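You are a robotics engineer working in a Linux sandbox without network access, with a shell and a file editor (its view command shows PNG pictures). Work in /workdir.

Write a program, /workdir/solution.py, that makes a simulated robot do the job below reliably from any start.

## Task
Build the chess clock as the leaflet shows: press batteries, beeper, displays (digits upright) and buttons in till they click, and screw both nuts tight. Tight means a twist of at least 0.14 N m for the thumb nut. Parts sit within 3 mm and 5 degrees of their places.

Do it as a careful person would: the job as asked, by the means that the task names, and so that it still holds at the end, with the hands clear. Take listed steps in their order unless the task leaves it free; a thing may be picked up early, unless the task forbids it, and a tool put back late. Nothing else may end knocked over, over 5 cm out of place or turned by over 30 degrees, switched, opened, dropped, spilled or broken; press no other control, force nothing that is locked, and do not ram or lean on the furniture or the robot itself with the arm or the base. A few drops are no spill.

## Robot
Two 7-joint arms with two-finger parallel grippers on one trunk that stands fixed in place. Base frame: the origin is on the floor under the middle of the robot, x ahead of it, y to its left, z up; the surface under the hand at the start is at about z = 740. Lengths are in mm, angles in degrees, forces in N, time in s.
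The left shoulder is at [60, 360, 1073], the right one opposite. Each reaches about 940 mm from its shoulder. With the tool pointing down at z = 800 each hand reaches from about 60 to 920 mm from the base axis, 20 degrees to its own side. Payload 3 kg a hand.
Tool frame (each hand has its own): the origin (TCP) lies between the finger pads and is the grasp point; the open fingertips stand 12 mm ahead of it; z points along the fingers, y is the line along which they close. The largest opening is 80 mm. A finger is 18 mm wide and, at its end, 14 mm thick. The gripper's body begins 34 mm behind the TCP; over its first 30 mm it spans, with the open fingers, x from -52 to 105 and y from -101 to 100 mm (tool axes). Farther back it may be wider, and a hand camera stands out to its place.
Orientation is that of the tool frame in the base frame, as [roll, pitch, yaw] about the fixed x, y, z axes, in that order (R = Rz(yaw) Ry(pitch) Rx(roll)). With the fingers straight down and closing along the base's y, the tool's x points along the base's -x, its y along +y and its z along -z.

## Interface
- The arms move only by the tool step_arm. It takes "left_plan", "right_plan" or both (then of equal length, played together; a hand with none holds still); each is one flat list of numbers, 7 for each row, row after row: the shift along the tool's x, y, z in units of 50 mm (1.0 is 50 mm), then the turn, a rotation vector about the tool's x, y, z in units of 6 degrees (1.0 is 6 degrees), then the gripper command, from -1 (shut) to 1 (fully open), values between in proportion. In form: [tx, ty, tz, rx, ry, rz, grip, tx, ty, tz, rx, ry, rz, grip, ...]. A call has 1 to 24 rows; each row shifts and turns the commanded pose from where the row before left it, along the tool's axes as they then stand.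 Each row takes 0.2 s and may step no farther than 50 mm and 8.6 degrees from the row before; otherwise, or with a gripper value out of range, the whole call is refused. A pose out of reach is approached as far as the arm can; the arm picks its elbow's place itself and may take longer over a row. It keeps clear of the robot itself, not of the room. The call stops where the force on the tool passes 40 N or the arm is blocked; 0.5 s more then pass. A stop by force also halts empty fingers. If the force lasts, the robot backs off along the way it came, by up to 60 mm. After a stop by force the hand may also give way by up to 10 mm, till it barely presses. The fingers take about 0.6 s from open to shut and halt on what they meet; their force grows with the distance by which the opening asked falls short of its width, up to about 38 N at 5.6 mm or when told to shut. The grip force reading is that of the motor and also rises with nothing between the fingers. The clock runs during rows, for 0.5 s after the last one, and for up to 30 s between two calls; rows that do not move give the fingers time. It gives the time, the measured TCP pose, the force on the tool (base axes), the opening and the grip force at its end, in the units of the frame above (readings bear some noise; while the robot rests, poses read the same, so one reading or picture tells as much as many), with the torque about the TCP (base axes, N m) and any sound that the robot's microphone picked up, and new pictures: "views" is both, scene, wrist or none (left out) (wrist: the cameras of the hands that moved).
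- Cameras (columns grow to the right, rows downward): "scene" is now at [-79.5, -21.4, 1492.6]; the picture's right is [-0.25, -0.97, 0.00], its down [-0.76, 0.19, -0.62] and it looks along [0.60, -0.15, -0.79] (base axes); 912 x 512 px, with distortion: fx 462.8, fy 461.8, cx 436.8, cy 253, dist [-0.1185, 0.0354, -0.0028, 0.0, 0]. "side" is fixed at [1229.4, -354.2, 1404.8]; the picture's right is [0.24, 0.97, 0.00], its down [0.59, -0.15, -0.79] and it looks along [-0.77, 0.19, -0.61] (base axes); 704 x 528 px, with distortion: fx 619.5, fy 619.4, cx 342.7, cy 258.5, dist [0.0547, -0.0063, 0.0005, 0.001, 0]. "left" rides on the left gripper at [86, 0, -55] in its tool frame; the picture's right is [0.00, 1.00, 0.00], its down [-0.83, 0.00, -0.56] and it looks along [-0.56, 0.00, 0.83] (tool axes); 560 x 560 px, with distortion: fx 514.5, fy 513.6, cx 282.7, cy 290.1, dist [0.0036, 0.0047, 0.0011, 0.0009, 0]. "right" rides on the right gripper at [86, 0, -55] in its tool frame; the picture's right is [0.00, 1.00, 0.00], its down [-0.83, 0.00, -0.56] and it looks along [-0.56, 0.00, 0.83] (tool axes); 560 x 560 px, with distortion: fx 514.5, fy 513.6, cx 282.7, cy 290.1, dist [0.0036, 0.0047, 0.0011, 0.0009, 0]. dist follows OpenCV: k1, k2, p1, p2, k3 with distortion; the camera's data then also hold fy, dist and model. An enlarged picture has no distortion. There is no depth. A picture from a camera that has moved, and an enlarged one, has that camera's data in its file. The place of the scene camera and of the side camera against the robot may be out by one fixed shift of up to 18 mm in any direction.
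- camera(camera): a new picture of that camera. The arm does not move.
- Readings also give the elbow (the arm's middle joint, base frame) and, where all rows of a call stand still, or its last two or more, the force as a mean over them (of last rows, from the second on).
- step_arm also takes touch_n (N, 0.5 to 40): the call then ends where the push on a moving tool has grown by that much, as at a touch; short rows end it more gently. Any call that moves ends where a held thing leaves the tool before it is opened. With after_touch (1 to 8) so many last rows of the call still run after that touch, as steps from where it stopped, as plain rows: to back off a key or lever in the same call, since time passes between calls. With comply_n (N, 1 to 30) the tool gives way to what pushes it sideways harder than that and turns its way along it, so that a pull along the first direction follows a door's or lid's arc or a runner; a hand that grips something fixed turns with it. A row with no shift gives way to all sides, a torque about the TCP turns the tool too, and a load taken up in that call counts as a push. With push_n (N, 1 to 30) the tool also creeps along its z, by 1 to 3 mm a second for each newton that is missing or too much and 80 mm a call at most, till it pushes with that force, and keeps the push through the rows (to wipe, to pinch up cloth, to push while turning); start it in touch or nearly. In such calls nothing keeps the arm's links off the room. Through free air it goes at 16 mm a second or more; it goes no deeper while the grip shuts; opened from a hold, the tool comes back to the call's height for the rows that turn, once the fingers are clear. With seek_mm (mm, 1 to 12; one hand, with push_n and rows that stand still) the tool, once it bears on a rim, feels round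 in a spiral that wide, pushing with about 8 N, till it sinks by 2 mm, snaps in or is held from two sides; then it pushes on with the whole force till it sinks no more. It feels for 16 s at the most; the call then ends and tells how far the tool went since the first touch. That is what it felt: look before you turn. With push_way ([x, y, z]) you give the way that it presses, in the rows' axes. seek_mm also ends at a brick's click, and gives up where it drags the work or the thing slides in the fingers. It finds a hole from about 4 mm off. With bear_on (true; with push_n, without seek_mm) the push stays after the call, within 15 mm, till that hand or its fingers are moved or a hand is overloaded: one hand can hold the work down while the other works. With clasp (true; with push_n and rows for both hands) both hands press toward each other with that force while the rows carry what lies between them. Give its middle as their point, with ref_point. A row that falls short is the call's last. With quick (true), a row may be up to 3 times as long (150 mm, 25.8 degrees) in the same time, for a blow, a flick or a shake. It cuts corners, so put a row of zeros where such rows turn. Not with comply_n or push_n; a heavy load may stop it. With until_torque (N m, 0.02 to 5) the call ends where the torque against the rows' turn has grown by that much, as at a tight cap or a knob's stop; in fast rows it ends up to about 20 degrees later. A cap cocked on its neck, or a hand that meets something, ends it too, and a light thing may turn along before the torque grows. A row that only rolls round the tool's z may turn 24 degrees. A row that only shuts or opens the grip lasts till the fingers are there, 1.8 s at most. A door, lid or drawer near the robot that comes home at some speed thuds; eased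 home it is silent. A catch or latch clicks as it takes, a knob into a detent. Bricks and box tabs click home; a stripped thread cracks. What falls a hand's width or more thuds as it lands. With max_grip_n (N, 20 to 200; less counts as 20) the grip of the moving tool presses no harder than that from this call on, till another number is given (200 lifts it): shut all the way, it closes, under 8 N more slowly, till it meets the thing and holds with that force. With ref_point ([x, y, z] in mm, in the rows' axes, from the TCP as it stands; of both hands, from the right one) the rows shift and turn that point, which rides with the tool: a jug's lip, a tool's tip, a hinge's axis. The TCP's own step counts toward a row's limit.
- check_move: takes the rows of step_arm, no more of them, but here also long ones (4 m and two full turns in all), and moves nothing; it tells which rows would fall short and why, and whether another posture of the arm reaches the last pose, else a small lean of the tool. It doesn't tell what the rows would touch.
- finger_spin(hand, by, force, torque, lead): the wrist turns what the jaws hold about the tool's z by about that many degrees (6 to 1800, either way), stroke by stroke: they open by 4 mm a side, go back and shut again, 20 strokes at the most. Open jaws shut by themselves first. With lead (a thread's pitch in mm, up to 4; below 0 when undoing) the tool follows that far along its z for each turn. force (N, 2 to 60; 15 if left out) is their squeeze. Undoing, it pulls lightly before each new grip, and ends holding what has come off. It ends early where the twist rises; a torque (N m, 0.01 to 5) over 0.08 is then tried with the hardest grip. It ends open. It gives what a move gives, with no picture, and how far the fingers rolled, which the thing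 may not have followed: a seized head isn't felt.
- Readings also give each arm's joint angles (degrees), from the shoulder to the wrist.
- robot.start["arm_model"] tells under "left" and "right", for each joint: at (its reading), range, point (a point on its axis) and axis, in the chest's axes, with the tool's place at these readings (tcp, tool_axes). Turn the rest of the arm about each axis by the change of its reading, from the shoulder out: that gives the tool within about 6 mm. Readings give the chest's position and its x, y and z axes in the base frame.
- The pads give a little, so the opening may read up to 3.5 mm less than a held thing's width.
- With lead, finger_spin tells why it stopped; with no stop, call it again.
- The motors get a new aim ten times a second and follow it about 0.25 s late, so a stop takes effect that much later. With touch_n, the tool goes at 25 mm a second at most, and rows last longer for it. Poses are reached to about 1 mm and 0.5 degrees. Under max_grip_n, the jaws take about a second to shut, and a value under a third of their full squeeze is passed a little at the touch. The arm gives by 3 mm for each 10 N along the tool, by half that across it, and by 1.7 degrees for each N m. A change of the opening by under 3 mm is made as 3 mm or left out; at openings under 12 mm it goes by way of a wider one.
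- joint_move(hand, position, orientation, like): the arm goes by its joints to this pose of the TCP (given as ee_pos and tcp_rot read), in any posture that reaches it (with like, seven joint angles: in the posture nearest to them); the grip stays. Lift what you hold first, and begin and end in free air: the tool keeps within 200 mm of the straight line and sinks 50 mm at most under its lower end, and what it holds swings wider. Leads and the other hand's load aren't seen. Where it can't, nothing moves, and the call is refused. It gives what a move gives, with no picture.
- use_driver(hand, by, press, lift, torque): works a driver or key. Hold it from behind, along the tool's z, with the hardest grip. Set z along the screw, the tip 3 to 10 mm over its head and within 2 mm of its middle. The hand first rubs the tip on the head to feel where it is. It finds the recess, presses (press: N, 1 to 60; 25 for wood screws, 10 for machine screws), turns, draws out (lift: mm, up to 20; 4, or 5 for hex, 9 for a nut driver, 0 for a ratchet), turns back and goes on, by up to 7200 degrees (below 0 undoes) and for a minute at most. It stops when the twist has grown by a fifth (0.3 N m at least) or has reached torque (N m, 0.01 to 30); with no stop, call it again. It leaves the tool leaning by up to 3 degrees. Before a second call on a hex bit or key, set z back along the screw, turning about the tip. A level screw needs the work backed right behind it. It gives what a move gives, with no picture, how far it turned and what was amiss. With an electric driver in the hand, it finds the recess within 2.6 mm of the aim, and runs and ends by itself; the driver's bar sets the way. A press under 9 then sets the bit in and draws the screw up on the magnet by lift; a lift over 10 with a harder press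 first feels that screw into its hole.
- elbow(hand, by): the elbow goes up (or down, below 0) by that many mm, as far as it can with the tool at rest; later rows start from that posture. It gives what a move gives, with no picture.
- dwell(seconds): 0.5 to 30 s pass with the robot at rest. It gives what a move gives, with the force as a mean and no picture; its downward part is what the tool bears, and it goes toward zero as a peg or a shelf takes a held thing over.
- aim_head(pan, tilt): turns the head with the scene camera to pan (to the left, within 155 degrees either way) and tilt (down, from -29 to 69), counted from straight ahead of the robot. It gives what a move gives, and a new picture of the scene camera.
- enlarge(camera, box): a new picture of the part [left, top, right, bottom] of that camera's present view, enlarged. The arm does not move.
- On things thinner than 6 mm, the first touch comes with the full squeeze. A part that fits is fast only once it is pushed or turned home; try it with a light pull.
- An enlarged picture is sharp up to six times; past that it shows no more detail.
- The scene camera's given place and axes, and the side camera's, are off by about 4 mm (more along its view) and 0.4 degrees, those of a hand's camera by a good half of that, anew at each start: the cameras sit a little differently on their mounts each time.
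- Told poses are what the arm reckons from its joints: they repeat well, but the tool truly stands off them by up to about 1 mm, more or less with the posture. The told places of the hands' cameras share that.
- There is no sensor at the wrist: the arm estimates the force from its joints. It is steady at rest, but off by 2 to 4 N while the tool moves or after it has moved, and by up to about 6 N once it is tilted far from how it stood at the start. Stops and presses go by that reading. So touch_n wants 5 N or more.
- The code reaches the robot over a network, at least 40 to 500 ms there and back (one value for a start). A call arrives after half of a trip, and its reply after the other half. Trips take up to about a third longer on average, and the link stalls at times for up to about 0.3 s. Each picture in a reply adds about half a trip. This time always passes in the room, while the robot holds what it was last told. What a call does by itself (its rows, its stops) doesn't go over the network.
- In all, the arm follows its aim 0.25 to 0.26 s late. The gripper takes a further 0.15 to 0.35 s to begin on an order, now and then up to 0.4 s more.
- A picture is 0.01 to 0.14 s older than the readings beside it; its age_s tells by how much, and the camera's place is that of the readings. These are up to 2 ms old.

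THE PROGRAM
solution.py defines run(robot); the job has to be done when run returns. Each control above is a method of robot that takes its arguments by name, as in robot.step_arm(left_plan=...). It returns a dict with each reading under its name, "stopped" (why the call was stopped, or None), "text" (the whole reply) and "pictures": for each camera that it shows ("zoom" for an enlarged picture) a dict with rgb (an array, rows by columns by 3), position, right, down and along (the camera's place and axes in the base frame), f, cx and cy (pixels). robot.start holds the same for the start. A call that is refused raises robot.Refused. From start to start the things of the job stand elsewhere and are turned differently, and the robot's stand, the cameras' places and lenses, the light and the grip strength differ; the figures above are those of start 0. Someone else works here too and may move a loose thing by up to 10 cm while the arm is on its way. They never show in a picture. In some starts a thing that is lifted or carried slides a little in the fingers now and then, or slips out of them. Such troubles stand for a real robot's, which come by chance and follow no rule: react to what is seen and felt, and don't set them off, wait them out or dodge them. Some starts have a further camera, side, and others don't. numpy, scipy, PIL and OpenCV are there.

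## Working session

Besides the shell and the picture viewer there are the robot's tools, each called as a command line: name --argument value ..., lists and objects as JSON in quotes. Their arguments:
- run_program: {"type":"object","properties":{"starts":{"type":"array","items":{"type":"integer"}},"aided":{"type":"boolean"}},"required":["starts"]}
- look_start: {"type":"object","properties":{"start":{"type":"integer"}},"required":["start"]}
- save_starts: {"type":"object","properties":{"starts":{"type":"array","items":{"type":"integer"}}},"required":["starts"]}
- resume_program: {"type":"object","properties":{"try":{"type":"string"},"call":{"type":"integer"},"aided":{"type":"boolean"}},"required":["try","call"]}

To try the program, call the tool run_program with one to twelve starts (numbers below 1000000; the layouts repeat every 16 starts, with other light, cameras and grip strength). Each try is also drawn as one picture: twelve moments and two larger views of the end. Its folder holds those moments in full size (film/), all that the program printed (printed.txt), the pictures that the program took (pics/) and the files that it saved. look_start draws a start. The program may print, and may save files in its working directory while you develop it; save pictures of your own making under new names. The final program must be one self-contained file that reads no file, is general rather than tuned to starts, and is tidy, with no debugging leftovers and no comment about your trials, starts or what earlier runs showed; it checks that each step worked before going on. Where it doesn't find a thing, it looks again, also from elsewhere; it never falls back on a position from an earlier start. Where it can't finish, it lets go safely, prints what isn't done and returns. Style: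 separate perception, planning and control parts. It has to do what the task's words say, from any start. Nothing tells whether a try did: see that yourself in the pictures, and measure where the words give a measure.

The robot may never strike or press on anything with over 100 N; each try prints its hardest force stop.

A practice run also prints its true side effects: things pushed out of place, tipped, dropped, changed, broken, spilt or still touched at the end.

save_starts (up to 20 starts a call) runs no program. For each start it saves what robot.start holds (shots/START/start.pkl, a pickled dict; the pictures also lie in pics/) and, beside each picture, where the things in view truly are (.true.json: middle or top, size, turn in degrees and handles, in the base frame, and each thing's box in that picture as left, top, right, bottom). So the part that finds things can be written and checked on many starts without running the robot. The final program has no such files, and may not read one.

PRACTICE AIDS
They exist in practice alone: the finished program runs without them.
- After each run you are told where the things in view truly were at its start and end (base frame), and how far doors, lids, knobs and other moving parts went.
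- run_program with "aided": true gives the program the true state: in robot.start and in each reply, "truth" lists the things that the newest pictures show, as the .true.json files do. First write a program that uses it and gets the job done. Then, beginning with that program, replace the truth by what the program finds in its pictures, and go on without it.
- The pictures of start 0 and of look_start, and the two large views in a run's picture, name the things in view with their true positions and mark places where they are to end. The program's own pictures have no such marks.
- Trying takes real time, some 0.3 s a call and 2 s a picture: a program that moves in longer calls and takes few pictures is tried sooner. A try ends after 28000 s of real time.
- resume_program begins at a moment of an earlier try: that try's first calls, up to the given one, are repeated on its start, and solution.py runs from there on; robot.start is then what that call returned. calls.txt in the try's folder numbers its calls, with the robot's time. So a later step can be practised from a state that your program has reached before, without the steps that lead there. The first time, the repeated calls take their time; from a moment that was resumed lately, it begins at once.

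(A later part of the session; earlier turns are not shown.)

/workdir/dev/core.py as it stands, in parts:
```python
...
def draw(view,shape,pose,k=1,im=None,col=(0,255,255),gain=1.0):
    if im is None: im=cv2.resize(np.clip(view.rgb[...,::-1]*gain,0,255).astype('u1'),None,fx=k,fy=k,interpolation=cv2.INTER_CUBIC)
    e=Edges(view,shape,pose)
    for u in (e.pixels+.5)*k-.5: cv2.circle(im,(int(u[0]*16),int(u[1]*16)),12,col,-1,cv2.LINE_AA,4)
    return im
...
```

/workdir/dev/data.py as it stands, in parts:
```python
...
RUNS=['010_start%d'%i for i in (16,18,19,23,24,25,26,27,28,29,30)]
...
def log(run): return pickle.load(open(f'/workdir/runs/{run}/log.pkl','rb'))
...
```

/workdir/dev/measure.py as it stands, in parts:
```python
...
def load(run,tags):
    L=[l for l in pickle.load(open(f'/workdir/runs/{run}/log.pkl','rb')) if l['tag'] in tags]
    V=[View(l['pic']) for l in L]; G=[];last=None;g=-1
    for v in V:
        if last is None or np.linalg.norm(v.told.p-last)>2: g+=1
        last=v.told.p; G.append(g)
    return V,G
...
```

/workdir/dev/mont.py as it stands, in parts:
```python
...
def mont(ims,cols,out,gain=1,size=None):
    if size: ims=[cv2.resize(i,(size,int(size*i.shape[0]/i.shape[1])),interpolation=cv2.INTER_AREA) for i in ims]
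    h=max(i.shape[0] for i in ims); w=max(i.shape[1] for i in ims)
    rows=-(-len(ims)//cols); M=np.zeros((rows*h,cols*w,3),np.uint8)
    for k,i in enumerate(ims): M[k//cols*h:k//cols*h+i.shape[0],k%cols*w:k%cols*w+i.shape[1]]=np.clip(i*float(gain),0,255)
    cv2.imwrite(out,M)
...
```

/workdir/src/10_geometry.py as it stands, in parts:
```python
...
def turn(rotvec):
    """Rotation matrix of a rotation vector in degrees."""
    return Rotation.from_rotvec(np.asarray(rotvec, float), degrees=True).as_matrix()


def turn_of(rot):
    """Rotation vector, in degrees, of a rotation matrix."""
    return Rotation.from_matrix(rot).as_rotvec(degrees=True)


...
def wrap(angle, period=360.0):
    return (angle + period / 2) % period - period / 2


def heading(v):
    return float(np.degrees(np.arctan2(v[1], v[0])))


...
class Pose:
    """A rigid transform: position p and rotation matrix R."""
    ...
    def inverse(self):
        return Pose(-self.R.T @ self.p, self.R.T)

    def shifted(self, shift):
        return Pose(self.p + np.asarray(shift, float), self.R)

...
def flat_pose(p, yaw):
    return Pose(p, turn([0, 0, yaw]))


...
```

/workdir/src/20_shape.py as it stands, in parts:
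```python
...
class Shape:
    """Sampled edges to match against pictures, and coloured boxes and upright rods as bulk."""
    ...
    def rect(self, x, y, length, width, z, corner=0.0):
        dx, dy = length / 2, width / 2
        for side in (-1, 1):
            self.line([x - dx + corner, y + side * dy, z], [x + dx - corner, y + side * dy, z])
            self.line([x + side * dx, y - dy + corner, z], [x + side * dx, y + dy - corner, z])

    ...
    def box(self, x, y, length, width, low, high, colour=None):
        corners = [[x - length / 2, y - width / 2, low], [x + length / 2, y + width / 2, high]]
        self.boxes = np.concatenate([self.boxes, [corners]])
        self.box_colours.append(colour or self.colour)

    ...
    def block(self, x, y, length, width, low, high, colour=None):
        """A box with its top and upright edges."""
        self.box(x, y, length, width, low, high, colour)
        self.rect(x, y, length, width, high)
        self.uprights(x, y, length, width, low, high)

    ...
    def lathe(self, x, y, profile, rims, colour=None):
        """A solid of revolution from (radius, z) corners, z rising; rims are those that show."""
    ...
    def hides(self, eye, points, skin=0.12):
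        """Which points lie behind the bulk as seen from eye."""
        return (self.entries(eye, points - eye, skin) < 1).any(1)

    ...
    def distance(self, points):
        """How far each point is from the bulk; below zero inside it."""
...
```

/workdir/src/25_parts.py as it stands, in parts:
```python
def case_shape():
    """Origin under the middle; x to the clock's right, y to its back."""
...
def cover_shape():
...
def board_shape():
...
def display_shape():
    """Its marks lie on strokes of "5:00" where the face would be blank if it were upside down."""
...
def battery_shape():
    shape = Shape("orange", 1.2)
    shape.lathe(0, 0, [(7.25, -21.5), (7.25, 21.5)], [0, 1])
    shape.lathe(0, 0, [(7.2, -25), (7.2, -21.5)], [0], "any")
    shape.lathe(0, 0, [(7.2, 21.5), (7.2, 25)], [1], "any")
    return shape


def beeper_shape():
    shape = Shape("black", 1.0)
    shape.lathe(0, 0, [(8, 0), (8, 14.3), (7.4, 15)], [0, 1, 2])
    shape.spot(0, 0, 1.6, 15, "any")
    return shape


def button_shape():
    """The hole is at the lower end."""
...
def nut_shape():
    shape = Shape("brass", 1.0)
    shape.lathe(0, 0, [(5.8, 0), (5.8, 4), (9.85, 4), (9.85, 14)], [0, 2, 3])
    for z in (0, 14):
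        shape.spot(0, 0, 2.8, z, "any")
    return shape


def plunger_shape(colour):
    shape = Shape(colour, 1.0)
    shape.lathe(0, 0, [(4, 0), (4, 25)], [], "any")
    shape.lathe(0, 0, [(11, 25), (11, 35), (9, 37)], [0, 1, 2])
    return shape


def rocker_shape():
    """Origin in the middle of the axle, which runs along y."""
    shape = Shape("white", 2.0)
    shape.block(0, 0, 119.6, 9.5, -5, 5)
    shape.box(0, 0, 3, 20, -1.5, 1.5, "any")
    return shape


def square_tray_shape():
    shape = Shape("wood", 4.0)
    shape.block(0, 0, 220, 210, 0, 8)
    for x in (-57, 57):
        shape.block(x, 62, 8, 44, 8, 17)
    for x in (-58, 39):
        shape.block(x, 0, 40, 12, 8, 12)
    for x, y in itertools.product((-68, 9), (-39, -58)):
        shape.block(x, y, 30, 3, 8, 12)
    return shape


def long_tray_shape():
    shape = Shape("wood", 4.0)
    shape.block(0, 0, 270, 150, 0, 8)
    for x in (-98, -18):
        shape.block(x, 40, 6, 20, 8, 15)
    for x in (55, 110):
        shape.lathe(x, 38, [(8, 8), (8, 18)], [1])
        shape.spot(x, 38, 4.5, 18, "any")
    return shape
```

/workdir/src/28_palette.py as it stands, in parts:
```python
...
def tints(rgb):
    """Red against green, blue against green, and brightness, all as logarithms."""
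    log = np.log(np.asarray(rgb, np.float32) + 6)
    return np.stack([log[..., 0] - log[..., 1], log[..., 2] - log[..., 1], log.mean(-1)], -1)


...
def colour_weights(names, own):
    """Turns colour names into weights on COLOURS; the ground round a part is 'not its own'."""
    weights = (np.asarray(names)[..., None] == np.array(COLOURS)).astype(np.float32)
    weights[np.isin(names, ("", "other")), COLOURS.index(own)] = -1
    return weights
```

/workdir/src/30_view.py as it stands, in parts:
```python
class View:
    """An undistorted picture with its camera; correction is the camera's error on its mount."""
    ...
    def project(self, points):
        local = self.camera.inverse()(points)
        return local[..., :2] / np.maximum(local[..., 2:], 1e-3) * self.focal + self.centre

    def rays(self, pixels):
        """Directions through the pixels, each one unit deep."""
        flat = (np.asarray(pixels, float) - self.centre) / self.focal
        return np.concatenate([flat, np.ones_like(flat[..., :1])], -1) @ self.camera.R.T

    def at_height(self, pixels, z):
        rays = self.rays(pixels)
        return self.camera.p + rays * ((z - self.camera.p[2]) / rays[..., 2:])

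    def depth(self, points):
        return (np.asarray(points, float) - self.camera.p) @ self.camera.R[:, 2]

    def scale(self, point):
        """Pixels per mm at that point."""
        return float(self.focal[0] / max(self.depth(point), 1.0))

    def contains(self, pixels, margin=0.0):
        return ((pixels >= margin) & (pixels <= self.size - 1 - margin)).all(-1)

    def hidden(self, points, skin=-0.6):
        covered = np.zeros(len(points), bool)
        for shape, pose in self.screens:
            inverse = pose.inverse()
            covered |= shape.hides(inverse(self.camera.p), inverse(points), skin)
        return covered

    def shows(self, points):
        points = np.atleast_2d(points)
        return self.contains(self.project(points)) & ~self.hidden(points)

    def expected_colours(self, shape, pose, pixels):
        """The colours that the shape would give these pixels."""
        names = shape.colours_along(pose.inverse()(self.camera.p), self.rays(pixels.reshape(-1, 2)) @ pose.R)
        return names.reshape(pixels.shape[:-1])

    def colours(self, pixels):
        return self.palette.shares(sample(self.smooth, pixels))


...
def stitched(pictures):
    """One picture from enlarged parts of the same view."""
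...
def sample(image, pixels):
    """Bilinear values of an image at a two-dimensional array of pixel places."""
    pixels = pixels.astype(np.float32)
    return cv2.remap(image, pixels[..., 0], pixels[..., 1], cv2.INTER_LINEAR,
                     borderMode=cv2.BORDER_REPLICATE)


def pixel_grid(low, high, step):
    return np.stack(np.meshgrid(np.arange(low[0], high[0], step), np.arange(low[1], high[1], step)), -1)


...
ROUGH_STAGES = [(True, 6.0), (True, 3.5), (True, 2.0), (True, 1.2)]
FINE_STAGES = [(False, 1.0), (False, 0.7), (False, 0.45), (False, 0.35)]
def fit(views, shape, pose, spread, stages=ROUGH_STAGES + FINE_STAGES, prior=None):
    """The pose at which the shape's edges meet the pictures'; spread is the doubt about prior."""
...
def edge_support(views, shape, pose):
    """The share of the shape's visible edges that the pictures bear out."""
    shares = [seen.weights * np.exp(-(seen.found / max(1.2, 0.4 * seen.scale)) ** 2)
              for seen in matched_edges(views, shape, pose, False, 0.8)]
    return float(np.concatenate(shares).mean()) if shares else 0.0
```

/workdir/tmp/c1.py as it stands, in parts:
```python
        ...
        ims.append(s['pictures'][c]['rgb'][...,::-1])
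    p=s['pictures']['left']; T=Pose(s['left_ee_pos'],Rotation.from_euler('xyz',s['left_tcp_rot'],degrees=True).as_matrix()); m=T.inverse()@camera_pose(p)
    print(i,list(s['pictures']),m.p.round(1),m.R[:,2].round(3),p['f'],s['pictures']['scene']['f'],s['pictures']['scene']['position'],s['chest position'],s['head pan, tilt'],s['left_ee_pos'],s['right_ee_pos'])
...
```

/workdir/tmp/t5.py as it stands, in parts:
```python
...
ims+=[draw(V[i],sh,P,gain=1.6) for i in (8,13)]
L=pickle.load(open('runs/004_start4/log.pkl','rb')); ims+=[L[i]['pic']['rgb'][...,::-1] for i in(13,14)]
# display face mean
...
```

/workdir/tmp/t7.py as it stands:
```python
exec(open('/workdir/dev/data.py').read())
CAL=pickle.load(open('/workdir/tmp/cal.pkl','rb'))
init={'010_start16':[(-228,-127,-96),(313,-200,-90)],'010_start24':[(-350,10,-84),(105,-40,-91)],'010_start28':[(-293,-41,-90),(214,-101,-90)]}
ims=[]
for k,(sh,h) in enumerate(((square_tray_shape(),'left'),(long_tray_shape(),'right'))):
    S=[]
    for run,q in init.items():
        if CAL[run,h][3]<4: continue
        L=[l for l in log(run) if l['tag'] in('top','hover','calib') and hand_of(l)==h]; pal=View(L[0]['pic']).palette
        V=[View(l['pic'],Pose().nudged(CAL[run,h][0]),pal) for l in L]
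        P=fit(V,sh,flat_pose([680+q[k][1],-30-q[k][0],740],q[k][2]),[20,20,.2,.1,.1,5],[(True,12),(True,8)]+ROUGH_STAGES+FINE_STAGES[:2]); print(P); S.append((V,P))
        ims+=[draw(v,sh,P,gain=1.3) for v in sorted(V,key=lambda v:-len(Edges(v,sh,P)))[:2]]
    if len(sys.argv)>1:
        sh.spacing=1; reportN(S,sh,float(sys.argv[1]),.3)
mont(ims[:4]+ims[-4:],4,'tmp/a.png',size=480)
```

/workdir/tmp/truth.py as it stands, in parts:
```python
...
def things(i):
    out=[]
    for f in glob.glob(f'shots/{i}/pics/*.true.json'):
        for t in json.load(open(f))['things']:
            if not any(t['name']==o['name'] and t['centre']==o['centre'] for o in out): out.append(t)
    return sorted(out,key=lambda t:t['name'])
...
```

View /workdir/tmp/a.png

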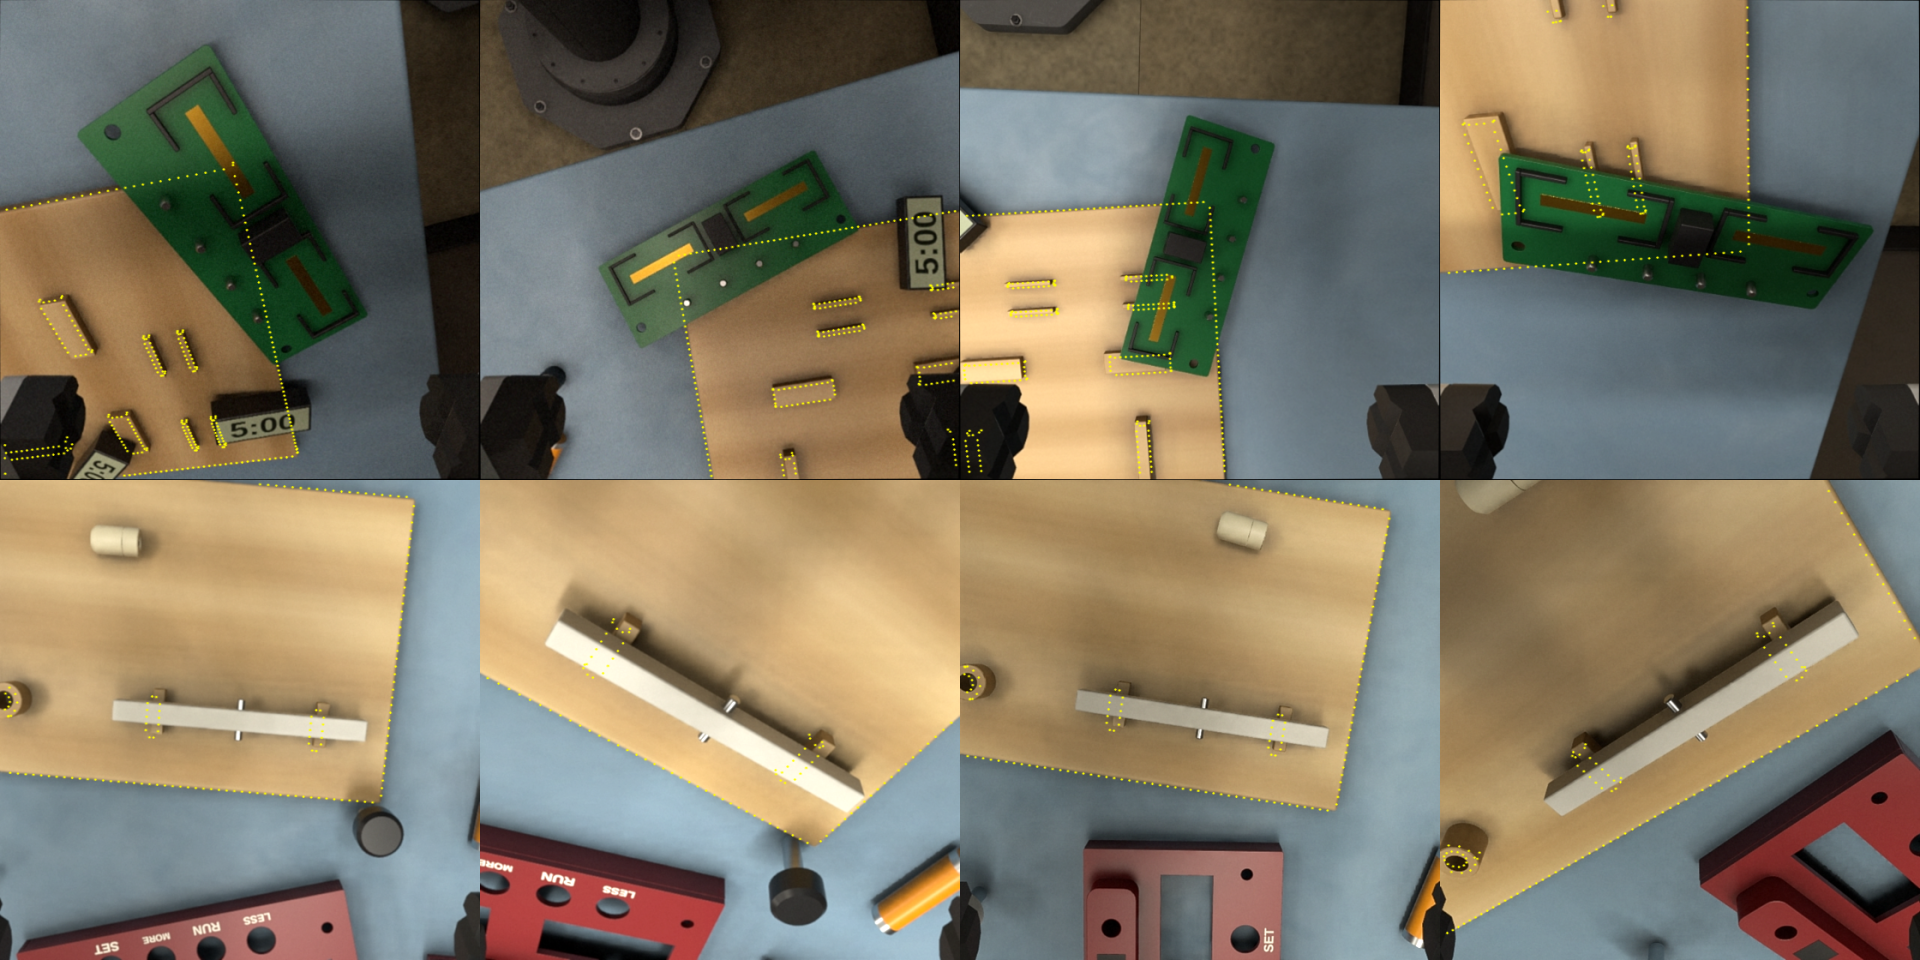

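```bash
cd /workdir && python3 - <<'EOF'
s=open('/workdir/src/25_parts.py').read()
s=s.replace("for x in (-98, -18):\n        shape.block(x, 40,","for x in (-100, -20):\n        shape.block(x, 38,").replace("for x in (55, 110):","for x in (53, 108):")
s=s.replace("shape.block(x, 62, 8, 44, 8, 17)","shape.block(x, 63, 6, 48, 8, 17)").replace("shape.block(x, 0, 40, 12, 8, 12)","shape.block(x, 1, 40, 14, 8, 12)")
open('/workdir/src/25_parts.py','w').write(s)
EOF
python3 tmp/t7.py 2.0 | grep -v 'Lz' | cut -c1-70
cat > tmp/t8.py <<'EOF'
exec(open('/workdir/dev/data.py').read())
ims=[]
for run in RUNS[:6]:
    l=log(run)[0]; v=View(l['pic']); ims.append(cv2.resize(v.rgb[:300,100:700,::-1],None,fx=1,fy=1))
for i in (0,4,9):
    s=pickle.load(open(f'shots/{i}/start.pkl','rb'))
    if 'side' in s['pictures']: ims.append(cv2.resize(s['pictures']['side']['rgb'][...,::-1],(400,300)))
mont(ims,3,'tmp/a.png',1.3)
EOF
python3 tmp/t8.py
```

```text
at [553.5 195.7 740. ], turned -96.5, tilted 0.0
at [693.1 308.8 739.9], turned -84.5, tilted 0.1
at [642.  261.7 739.8], turned -90.1, tilted 0.1
  Lx 0.0,-105.0,8.0 d -0.00,0.34,-0.37  in0.17
  Ly -110.0,0.0,8.0 d 0.27,-0.00,0.64  in0.47
  Lx 0.0,105.0,8.0 d -0.00,0.35,-0.54  in0.32
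  Ly 110.0,0.0,8.0 d -0.06,-0.00,-0.37  in0.40
  Ly -60.0,63.0,17.0 d -0.32,0.00,0.31  in0.52
  Ly -54.0,63.0,17.0 d 1.14,-0.00,0.60  in0.39
  Ly 54.0,63.0,17.0 d -0.73,-0.00,0.27  in0.10
  Ly 60.0,63.0,17.0 d 0.21,-0.00,0.08  in0.14
  Lx -58.0,-6.0,12.0 d -0.00,-0.16,-0.07  in0.05
  Lx -58.0,8.0,12.0 d 0.00,0.05,0.00  in0.08
  Ly 19.0,1.0,12.0 d -0.03,0.00,0.05  in0.32
  Lx 39.0,8.0,12.0 d -0.00,-0.02,-0.15  in0.11
  Ly 59.0,1.0,12.0 d -0.11,0.00,0.10  in0.19
  Lx -68.0,-40.5,12.0 d 0.00,-0.36,-0.09  in0.39
  Lx -68.0,-37.5,12.0 d -0.00,-0.60,-0.34  in0.27
  Lx -68.0,-59.5,12.0 d -0.00,0.09,0.02  in0.26
  Lx -68.0,-56.5,12.0 d 0.00,-0.25,-0.03  in0.20
  Lx 9.0,-37.5,12.0 d -0.00,-0.46,-0.31  in0.24
  Lx 9.0,-56.5,12.0 d -0.00,-0.33,0.01  in0.47
at [ 484.7 -339.6  739.8], turned -89.8, tilted 0.1
at [ 585.6 -239.3  740.2], turned -90.2, tilted 0.1
  Lx 0.0,-75.0,8.0 d 0.00,0.25,-0.43  in0.54
  ring 53.0,38.0,18.0 d -0.01,-0.46,-0.07 r 8.00>8.10 in0.36
  ring 53.0,38.0,18.0 d 0.15,-0.51,-0.02 r 4.50>4.28 in0.42
  flank 53.0,38.0,13.0 d -0.04,0.07,0.00 r 8.00>8.08 in0.27
```

View /workdir/tmp/a.png

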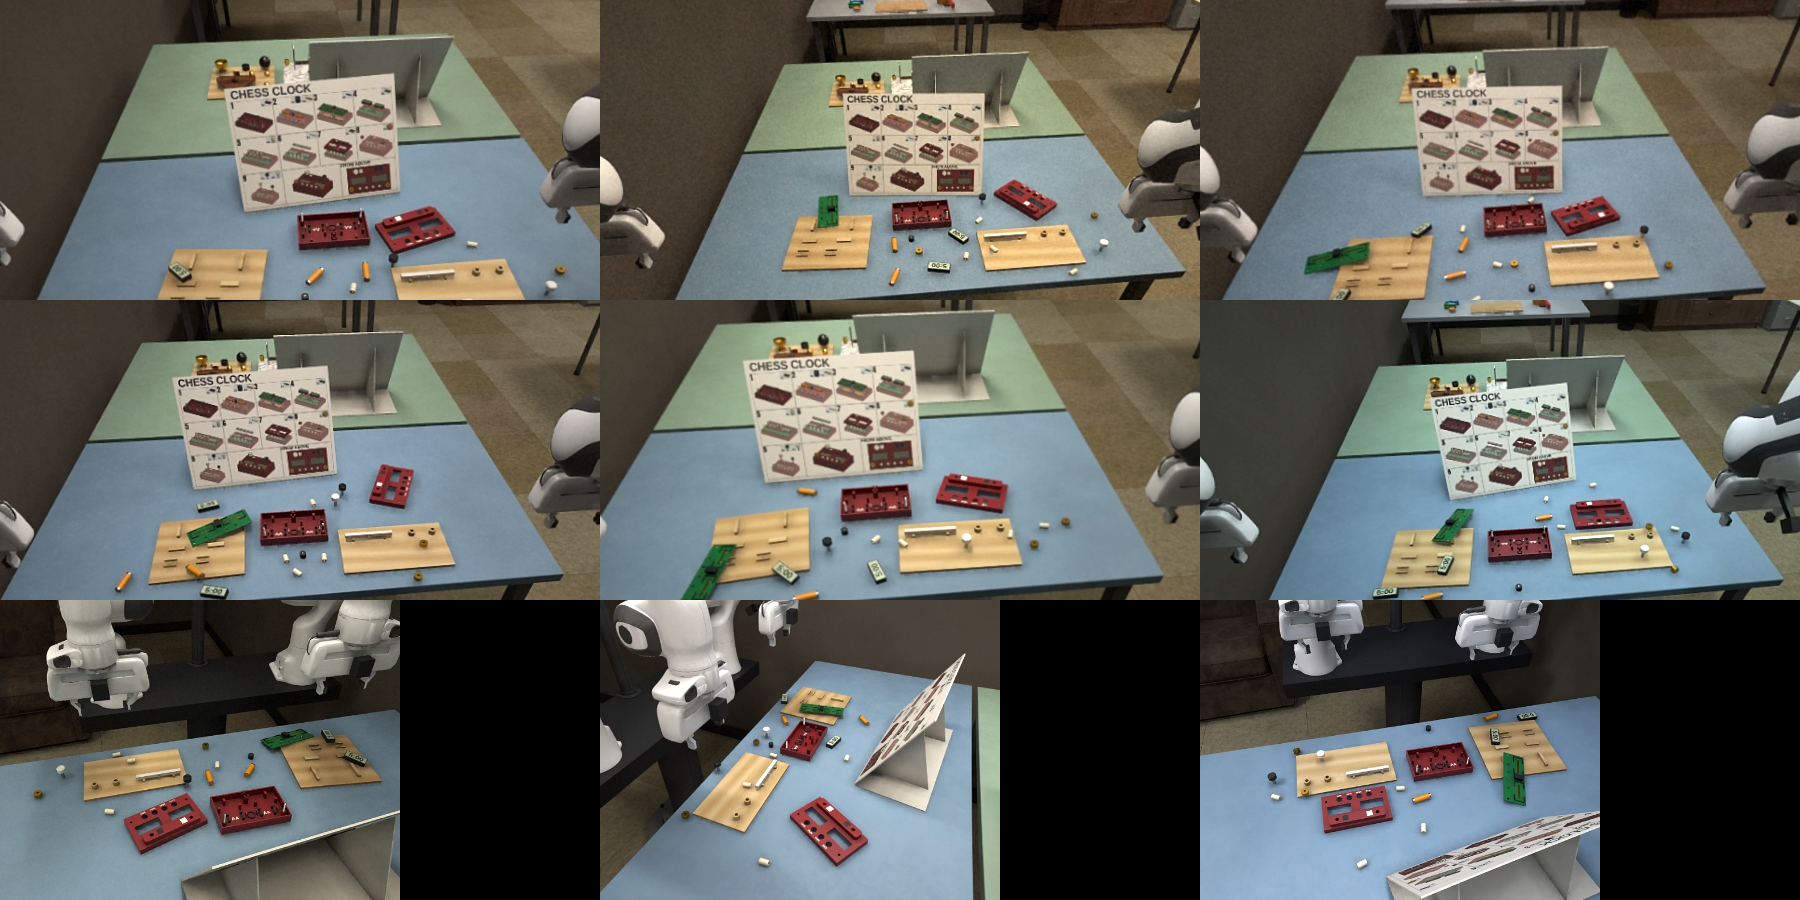

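```bash
cd /workdir && cat > tmp/t8.py <<'EOF'
exec(open('/workdir/dev/data.py').read())
for run,px in ((RUNS[0],[(345,211),(501,191),(324,86),(495,74)]),(RUNS[4],[(763-1200+600+100,483-300),(922-500,469-300),(743-500,61),(914-500,51)]),(RUNS[3],[(293,189),(436,173),(272,77),(427,65)])):
    v=View(log(run)[0]['pic']); px=np.array(px,float); a,b=v.at_height(px[:2],743)
    def res(x):
        P=Pose([x[0],x[1],743],turn([0,0,x[2]])@turn([x[3],0,0])); return (v.project(P([[-x[4]/2,0,0],[x[4]/2,0,0],[-x[4]/2,x[5],0],[x[4]/2,x[5],0]]))-px).ravel()
    r=least_squares(res,[*((a+b)/2)[:2],heading(b-a),50,420,300]); print(r.x.round(1),r.cost)
    print(tints(v.rgb[int(px[2,1])+6:int(px[2,1])+8,int(px[3,0])-40:int(px[3,0])-10]).reshape(-1,3).mean(0)-v.palette.cast)
EOF
python3 tmp/t8.py
```

```text
[823.7 -71.4 -85.5  59.7 429.8 307.4] 2.225877038420587
[ 0.19301979 -0.17537308  0.29751778]
[942.9 138.5 -88.3  57.  432.1 305.8] 0.8255401078122893
[ 0.1961828  -0.17326865  0.3498206 ]
[946.9  93.9 -85.8  59.8 423.5 303.1] 0.2375781721088138
[ 0.19878864 -0.1817474   0.17525911]
```

```bash
cd /workdir && cat > tmp/t9.py <<'EOF'
exec(open('/workdir/dev/data.py').read())
L=pickle.load(open('runs/004_start4/log.pkl','rb')); ims=[]
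for i in (21,22,23,24):
    l=L[i]; r=l['read']; v=View(l['pic']); h='left' if l['cam']=='right' else 'right'
    T=Pose(r[h+'_ee_pos'],Rotation.from_euler('xyz',r[h+'_tcp_rot'],degrees=True).as_matrix()); eye=T.inverse()(v.camera.p); print(l['cam'],eye.round(),r[h+'_grip_width'])
    ax=1 if abs(eye[0])>abs(eye[1]) else 0; R=130 if i%2 else 65; s=250/R
    g=pixel_grid([-R,-R*1.5],[R,R*.5],1/s); P=np.zeros(g.shape[:2]+(3,)); P[...,ax]=g[...,0]; P[...,2]=g[...,1]
    im=np.clip(sample(v.rgb.astype('f4'),v.project(T(P)))*2,0,255).astype('u1')[...,::-1].copy(); st=20 if i%2 else 10
    for k in range(-200,200,st):
        u=int((k+R)*s); w=int((k+1.5*R)*s)
        if 0<=u<im.shape[1]: im[::4,u]=(0,255,255); cv2.putText(im,str(k),(u+1,10),0,.35,(0,0,255))
        if 0<=w<im.shape[0]: im[w,::4]=(0,255,255); cv2.putText(im,str(k),(0,w-1),0,.35,(0,0,255))
    ims.append(im)
mont(ims,4,'tmp/a.png')
EOF
python3 tmp/t9.py
```

```text
left [  3. 420. -49.] 20.3
left [  4. 281. -10.] 20.3
left [-419.    1.  -51.] 20.3
left [-280.    1.  -10.] 20.3
```

View /workdir/tmp/a.png

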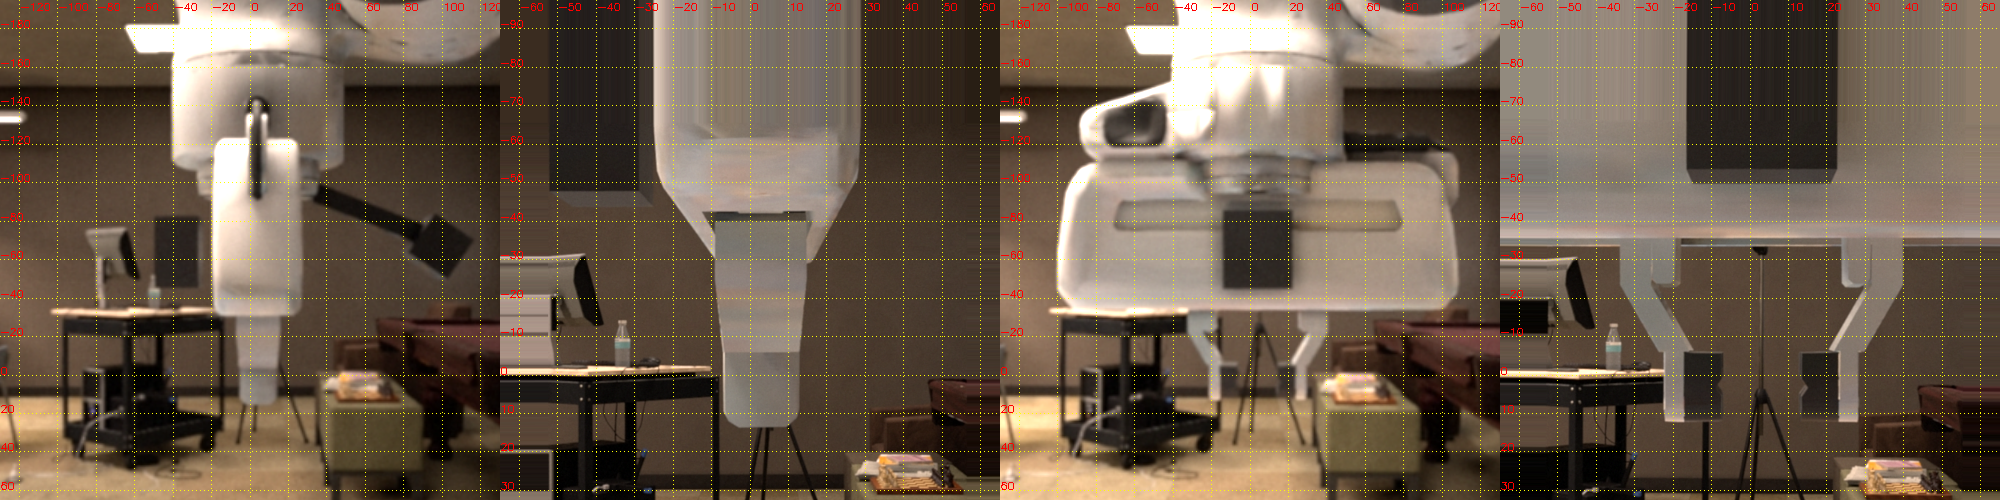

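```bash
cd /workdir && python3 - <<'EOF'
s=open('/workdir/src/25_parts.py').read()
s=s.replace("shape.block(x, 63, 6, 48, 8, 17)","shape.block(x, 63, 7.5, 48, 8, 17)").replace("(-39, -58)","(-39.3, -58)")
s+='''def leaflet_shape():
    """The printed plate, with its origin at the middle of its foot, and the stand behind it."""
    shape = Shape("white", 8.0)
    shape.box(0, 151, 423, 302, -3, 0)
    shape.rect(0, 151, 423, 302, 0)
    shape.box(0, 150, 380, 250, 0, 0.1, "any")
    return shape


def hand_shape(opening):
    """The gripper and the wrist in the tool frame."""
    shape = Shape("black", 6.0)
    for side in (-1, 1):
        for width, inner, outer, low, high in ((18, 0, 14, -6, 12), (20, 5, 20, -15, -6), (22, 7, 25, -34, -15)):
            shape.block(0, side * (opening + inner + outer) / 2, width, outer - inner, low, high)
    shape.spacing = 25.0
    shape.block(0, 0, 46, 202, -44, -34)
    shape.block(0, 0, 62, 202, -112, -44)
    shape.block(-40, 0, 24, 40, -86, -45)
    shape.block(93, 0, 32, 30, -88, -52)
    shape.block(55, 0, 60, 12, -102, -70)
    shape.block(0, 0, 96, 184, -150, -112)
    shape.lathe(0, 0, [(65, -270), (65, -150)], [0, 1])
    return shape


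'''
s=s.replace('"""The printed plate, with its origin at the middle of its foot, and the stand behind it."""','"""The printed plate, with its origin at the middle of its foot."""')
open('/workdir/src/25_parts.py','w').write(s)
EOF
cat > src/26_kinds.py <<'EOF'
TABLE_Z = 740.0
TRAY_HEIGHT = 8.0


class Kind:
    """A sort of thing: its shape, how many there are, and how it comes to rest."""

    def __init__(self, name, shape, count=1, rests=None, round_=False, sway=0.2):
        self.name, self.shape, self.count = name, shape, count
        self.round = round_                 # the same at every turn about its z
        self.sway = sway                    # how far it may be tilted on a tray's ridges
        self.rests = rests or [Pose()]      # on a level surface at z = 0; the first is the usual
        low, high = shape.bounds
        self.middle, self.span = (low + high) / 2, float(np.linalg.norm(high - low))


def on_side(height, tip=90.0):
    """A round thing that lies with its origin at that height."""
    return Pose([0, 0, height], turn([0, tip, 0]))


CASE = Kind("case", case_shape())
COVER = Kind("cover", cover_shape(), sway=1.0)
BOARD = Kind("board", board_shape(), sway=8.0)
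ROCKER = Kind("rocker bar", rocker_shape(), rests=[Pose([0, 0, 12]), Pose([0, 0, 5])], sway=0.5)
DISPLAY = Kind("display", display_shape(), 2, sway=8.0)
BATTERY = Kind("battery", battery_shape(), 2, [on_side(7.25)], True, 6.0)
NUT = Kind("nut", nut_shape(), 2, [Pose(), on_side(9.85), on_side(14, 180)], True)
BUTTON = Kind("button", button_shape(), 4, [on_side(6.5), Pose(), on_side(22, 180)], True, 1.0)
WHITE_PLUNGER = Kind("white plunger", plunger_shape("white"), 1, [Pose(), on_side(3.8, 74), on_side(37, 180)], True)
BLACK_PLUNGER = Kind("black plunger", plunger_shape("black"), 1, WHITE_PLUNGER.rests, True)
BEEPER = Kind("beeper", beeper_shape(), 1, [Pose(), on_side(8)], True)
SQUARE_TRAY = Kind("square tray", square_tray_shape())
LONG_TRAY = Kind("long tray", long_tray_shape())
LEAFLET = Kind("leaflet", leaflet_shape(), rests=[Pose([0, 0, 3], turn([60, 0, 0]))])

TRAYS = [SQUARE_TRAY, LONG_TRAY]
PARTS = [CASE, COVER, BOARD, ROCKER, DISPLAY, BATTERY, NUT, WHITE_PLUNGER, BUTTON, BLACK_PLUNGER, BEEPER]


EOF
cat > src/32_search.py <<'EOF'
class Sighting:
    """A pose of a kind of thing, and how well a view bears it out (1 is perfect)."""

    def __init__(self, kind, pose, score):
        self.kind, self.pose, self.score = kind, pose, score

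    @property
    def centre(self):
        return self.pose(self.kind.middle)


class Stencil:
    """The colours that a shape gives a coarse grid of pixels, with a rim of ground round it."""

    CELLS = 40

    def __init__(self, view, kind, pose):
        centre = pose(kind.middle)
        self.step = view.scale(centre) * kind.span / self.CELLS
        self.origin = view.project(centre)
        corners = (view.project(pose(kind.shape.corners)) - self.origin) / self.step
        self.low = np.floor(corners.min(0).clip(-self.CELLS)).astype(int) - 3
        self.cells = pixel_grid(self.low, corners.max(0).clip(None, self.CELLS) + 4, 1)
        self.pixels = self.origin + self.step * self.cells
        names = view.expected_colours(kind.shape, pose, self.pixels)
        near = cv2.dilate((names != "").astype(np.uint8), np.ones((5, 5), np.uint8)) > 0
        self.weights = colour_weights(names, kind.shape.colour) * near[..., None]
        groups = [(names == name) & near for name in np.unique(names) if name != "any"]
        whole = sum(np.sqrt(group.sum()) for group in groups if (self.weights[group] > 0).any())
        for group in groups:
            own = (self.weights[group] > 0).any()
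            self.weights[group] /= np.sqrt(group.sum()) * whole if own else 1.6 * max(group.sum(), 20)


def visible_colours(view, pixels, depth):
    """Colour shares at the pixels, and which of the pixels show things at that depth at all."""
    points = view.camera.p + depth * view.rays(pixels.reshape(-1, 2))
    free = view.contains(pixels) & ~view.hidden(points).reshape(pixels.shape[:-1])
    return view.colours(pixels), free


def colour_support(view, kind, pose):
    """How well the colours in the picture agree with the shape at that pose."""
    stencil = Stencil(view, kind, pose)
    shares, free = visible_colours(view, stencil.pixels, view.depth(pose(kind.middle)))
    seen = np.maximum(stencil.weights[free], 0).sum()
    return float((stencil.weights * shares)[free].sum() / max(seen, 0.4))


def mark_support(view, shape, pose):
    """From -1 to 1: whether the shape's dark marks are there, if the view can show them."""
    contrasts = []
    for pair in shape.marks:
        pair = np.array(pair, float)
        if view.shows(pose(pair)).all() and not shape.hides(pose.inverse()(view.camera.p), pair, 0).any():
            dark, light = tints(sample(view.smooth, view.project(pose(pair))[None]))[0, :, 2]
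            contrasts.append(np.clip((light - dark) / 0.2 - 1, -1, 1))
    return float(np.mean(contrasts)) if contrasts else 0.0


def judge(view, kind, pose):
    score = (colour_support(view, kind, pose) + edge_support([view], kind.shape, pose)) / 2
    return Sighting(kind, pose, score + 0.1 * mark_support(view, kind.shape, pose))


def rest_poses(kind, rest, yaws):
    if kind.round and rest.tilt % 180 < 1:
        yaws = [0]
    return [flat_pose([0, 0, 0], yaw) @ rest for yaw in yaws]


def stencil_matches(view, kind, pixel, floor, reach, poses):
    """For each resting pose, its best place within reach (mm) of a pixel, with its score."""
    matches, seen = [], {}
    for pose in poses:
        middle = pose(kind.middle)
        level_z = floor + middle[2]
        centre = view.at_height(pixel, level_z)
        stencil = Stencil(view, kind, pose.shifted(centre - middle))
        shift = int(reach * Stencil.CELLS / kind.span) + 1
        edge = Stencil.CELLS + 5 + shift
        if round(level_z) not in seen:
            pixels = pixel + stencil.step * pixel_grid([-edge] * 2, [edge + 1] * 2, 1)
            shares, free = visible_colours(view, pixels, view.depth(centre))
            seen[round(level_z)] = np.where(free[..., None], shares, np.float32(0.3))
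        left, top = stencil.low + edge - shift
        rows, columns = np.array(stencil.weights.shape[:2]) + 2 * shift
        window = seen[round(level_z)][top:top + rows, left:left + columns]
        scores = sum(cv2.matchTemplate(np.ascontiguousarray(window[..., index]),
                                       np.ascontiguousarray(stencil.weights[..., index]), cv2.TM_CCORR)
                     for index in np.flatnonzero(stencil.weights.any((0, 1))))
        _, score, _, cell = cv2.minMaxLoc(scores)
        found = view.at_height(pixel + stencil.step * (np.array(cell) - shift), level_z)
        matches.append((score, pose.shifted(found - middle)))
    return matches


def resting_spread(kind):
    return [10, 10, 0.4 + kind.sway * kind.span / 200, kind.sway, kind.sway, 15]


def best_near(view, kind, pixel, floor, reach, yaws=range(0, 360, 12)):
    """The best sighting of a kind within reach (mm) of a pixel, resting on that floor."""
    rivals = []
    for rest in kind.rests:
        matches = stencil_matches(view, kind, pixel, floor, reach, rest_poses(kind, rest, yaws))
        score, pose = max(matches, key=lambda match: match[0])
        rivals.append((score, pose, rest))
        turned = [match for match in matches if abs(wrap(turn_of(match[1].R @ pose.R.T)[2])) > 150]
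        if turned and kind is not BATTERY and kind is not ROCKER:
            rivals.append((*max(turned, key=lambda match: match[0]), rest))
    bar = max(0.2, max(rival[0] for rival in rivals) - 0.2)
    stages = [(True, kind.span * share) for share in (0.06, 0.04) if kind.span * share > 6]
    stages += [stage for stage in ROUGH_STAGES if stage[1] < kind.span / 8] + FINE_STAGES[:3]
    sightings = []
    for score, pose, rest in rivals:
        if score >= bar:
            sightings.append(judge(view, kind, fit([view], kind.shape, pose, resting_spread(kind), stages)))
            sightings[-1].score -= 0.0 if rest is kind.rests[0] else 0.03
    return max(sightings, key=lambda sighting: sighting.score, default=None)


class ColourMap:
    """A view's colours at a coarse pitch, with what is already accounted for struck out."""

    def __init__(self, view, pitch):
        self.view = view
        self.step = pitch * view.scale(view.at_height(view.size / 2, TABLE_Z))
        self.pixels = pixel_grid([0, 0], view.size, self.step)
        self.shares = view.colours(self.pixels)
        self.open = np.ones(self.pixels.shape[:2], bool)

    def strike(self, shape, pose, grounds=(), margin=2):
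        """Strikes out a thing, but for those of its colours on which another thing would show."""
        corners = self.view.project(pose(shape.corners))
        inside = np.ones_like(self.open)
        if self.view.depth(pose(shape.corners)).min() > 1:
            inside = ((self.pixels >= corners.min(0)) & (self.pixels <= corners.max(0))).all(-1)
        covered = np.zeros(self.open.shape, np.uint8)
        covered[inside] = ~np.isin(self.view.expected_colours(shape, pose, self.pixels[inside]), ("", *grounds))
        self.open &= cv2.dilate(covered, np.ones((2 * margin + 1,) * 2, np.uint8)) == 0

    def blobs(self, colours, least):
        """Middle pixel and size (mm) of each patch of these colours with at least that area (mm2)."""
        share = sum(self.shares[..., COLOURS.index(colour)] for colour in colours)
        mask = ((cv2.blur(share, (3, 3)) > 0.45) & self.open).astype(np.uint8)
        _, _, stats, middles = cv2.connectedComponentsWithStats(mask)
        found = []
        for (*_, width, height, area), middle in zip(stats[1:], middles[1:]):
            pixel = middle * self.step
            pitch = self.step / self.view.scale(self.view.at_height(pixel, TABLE_Z))
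            if area * pitch ** 2 >= least:
                found.append((pixel, max(width, height) * pitch))
        return found


EOF
cat > tmp/t10.py <<'EOF'
exec(open('/workdir/dev/data.py').read())
import time
sys.path.insert(0,'tmp'); from truth import things
NM={'case':'clock case','cover':'clock cover','board':'circuit board','display':'clock display','button':'push button','nut':'thumb nut'}
for run in RUNS[:int(sys.argv[1])]:
    t0=time.time(); L=log(run); v=View(stitched([l['pic'] for l in L if l['tag']=='tile'])); w=View(L[0]['pic'],None,v.palette); T=things(int(run[-2:])%16)
    cw=ColourMap(w,3); tb=(cw.shares[...,0]>.5).astype('u1'); n,lab,st,_=cv2.connectedComponentsWithStats(cv2.morphologyEx(tb,cv2.MORPH_OPEN,np.ones((3,3)))); k=1+st[1:,4].argmax()
    hull=cv2.convexHull(w.at_height(cw.pixels[lab==k],740)[:,:2].astype('f4'))
    ins=lambda p,m=0: cv2.pointPolygonTest(hull,(float(p[0]),float(p[1])),True)>m
    S=[best_near(w,LEAFLET,px,740,100,range(-125,-54,7)) for px,sz in cw.blobs(['white','cream'],15000) if ins(w.at_height(px,870))]; lf=max([s for s in S if s],key=lambda s:s.score)
    cm=ColourMap(v,1.3); g=v.at_height(cm.pixels,745); m=np.zeros(cm.open.shape,'u1'); cv2.fillConvexPoly(m,(v.project(np.c_[hull[:,0],np.full(len(hull),745)])/cm.step).astype('i4'),1); cm.open&=m>0
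    cm.strike(LEAFLET.shape,lf.pose,margin=6); found=[lf]; out=f'leaf {lf.score:.2f};'; off=None
    for kind in TRAYS+PARTS:
        least=dict(case=4000,cover=4000,board=2000,display=250,battery=150).get(kind.name,10000 if kind in TRAYS else 50)
        S=[]
        for px,sz in cm.blobs([kind.shape.colour],least):
            p=v.at_height(px,755); fl=740
            for s in found:
                if s.kind in TRAYS and kind not in TRAYS and s.kind.shape.distance(s.pose.inverse()([[p[0],p[1],744]]))[0]<0: fl=748
            s=best_near(v,kind,px,fl,max(.3*kind.span,min(sz/2,kind.span)-.2*kind.span))
            if s: S.append(s)
        S.sort(key=lambda s:-s.score); K=[]
        for s in S:
            if all(np.linalg.norm(s.centre-k.centre)>10 for k in K): K.append(s)
        out+=f' {kind.name[:6]} '
        for i,s in enumerate(K[:kind.count+1]):
            if kind is CASE and i==0: off=np.array([t for t in T if t['name']=='clock case'][0]['centre'])-s.centre
            d=min([np.linalg.norm((s.centre+off-t['centre'])[:2]) for t in T if t['name']==NM.get(kind.name,kind.name)],default=0) if off is not None else 0
            out+=(f'{s.score:.2f}'[1:]+(f'!{d:.0f}' if d>12 else '')+(f't{s.pose.tilt:.0f}' if kind.round and abs(s.pose.tilt-kind.rests[0].tilt)>30 else '')+',') if i<kind.count else f'[{s.score:.2f}]'
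        if len(K)<kind.count: out+='MISSING'
        for s in K[:kind.count]: found.append(s); cm.strike(kind.shape,s.pose,() if kind.span<150 else ('wood','red','green'))
    print(run[-2:],f'{time.time()-t0:.0f}s',out)
    im=None
    for s in found: im=draw(v,s.kind.shape,s.pose,im=im,gain=1.2)
    cv2.imwrite(f'tmp/s{run[-2:]}.png',im)
EOF
python3 tmp/t10.py 11
```

```text
16 5s leaf 0.61; square .56,[0.37] long t .67,[0.35] case .67,[0.44] cover .80, board .77!14, rocker .70,[0.45] displa .76,.72,[0.14] batter .79,.75, nut .82,.80!481, white  .81,[0.42] button .77,.71,.69,.56,[0.24] black  .70,[0.42] beeper .62,[0.46]
18 6s leaf 0.73; square .70,[0.46] long t .79,[0.40] case .71,[0.49] cover .79, board .55, rocker .68,[0.47] displa .75,.74, batter .82,.82, nut .82,.79!546, white  .83,[0.41] button .80,.64,.63,.56,[0.22] black  .65,[0.41] beeper .65,[0.44]
19 6s leaf 0.63; square .56,[0.37] long t .66,[0.36] case .61,[0.47] cover .71,[0.18] board .55!15, rocker .68,[0.41] displa .77,.76, batter .80,.68, nut .82,.77!394, white  .77,[0.45] button .76,.67,.63,.52, black  .71,[0.32] beeper .63,[0.29]
23 6s leaf 0.79; square .67,[0.44] long t .85,[0.42] case .84,[0.42] cover .79,[0.21] board .68, rocker .69,[0.15] displa .79,.76, batter .88,.77,[0.21] nut .78!102,.64, white  .83,[0.42] button .79,.76,.70,.65, black  .65,[0.33] beeper .63,[0.30]
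24 5s leaf 0.64; square .62,[0.33] long t .77,[0.34] case .72,[0.45] cover .74, board .61, rocker .67,[0.19] displa .69,.53, batter .76,.66, nut .80,.79!119, white  .73,[0.40] button .76,.68,.64,.63, black  .68,[0.31] beeper .59,[0.27]
25 6s leaf 0.62; square .57,[0.33] long t .66,[0.39] case .61,[0.44] cover .71, board .61!15, rocker .66,[0.49] displa .72,.70, batter .80,.76, nut .69t90,.62!168, white  .75,[0.41] button .72,.70,.64,.62, black  .70,[0.41] beeper .64,[0.45]
26 10s leaf 0.16; square .66,[0.43] long t .76,[0.43] case .63,[0.43] cover .71,[0.23] board .65, rocker .65,[0.41] displa .82,.72,[0.24] batter .84,.79, nut .85!386,.77, white  .70,[0.40] button .77,.69,.63,.50,[0.50] black  .65,[0.39] beeper .67!16,[0.50]
27 7s leaf 0.64; square .58,[0.40] long t .67,[0.47] case .60,[0.43] cover .71, board .70!12, rocker .66,[0.38] displa .82,MISSING batter .80,.78,[0.75] nut .79!176,.61t90, white  .81,[0.48] button .70,.68,.65,.64, black  .66,[0.34] beeper .63,[0.29]
28 6s leaf 0.62; square .58,[0.36] long t .66,[0.38] case .61,[0.41] cover .74, board .58, rocker .67,[0.11] displa .74,.73, batter .81,.70, nut .79,.78!215, white  .86,[0.28] button .70,.65,.60,.53, black  .67,[0.31] beeper .64,[0.27]
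29 12s leaf 0.14; square .60,[0.44] long t .65,[0.36] case .61,[0.40] cover .72,[0.21] board .64, rocker .67,[0.58] displa .77,.76,[0.29] batter .77,.74, nut .84,.77!437, white  .75,[0.49] button .79,.78,.57,.56!203,[0.49] black  .73,[0.41] beeper .71,[0.55]
30 6s leaf 0.79; square .56,[0.35] long t .69,[0.41] case .85,[0.38] cover .81, board .67, rocker .71,[0.56] displa .76,.71,[0.47] batter .85,.84, nut .75,.75!204, white  .80,[0.41] button .72,.61,.55,.55, black  .72,[0.40] beeper .63,[0.35]
```

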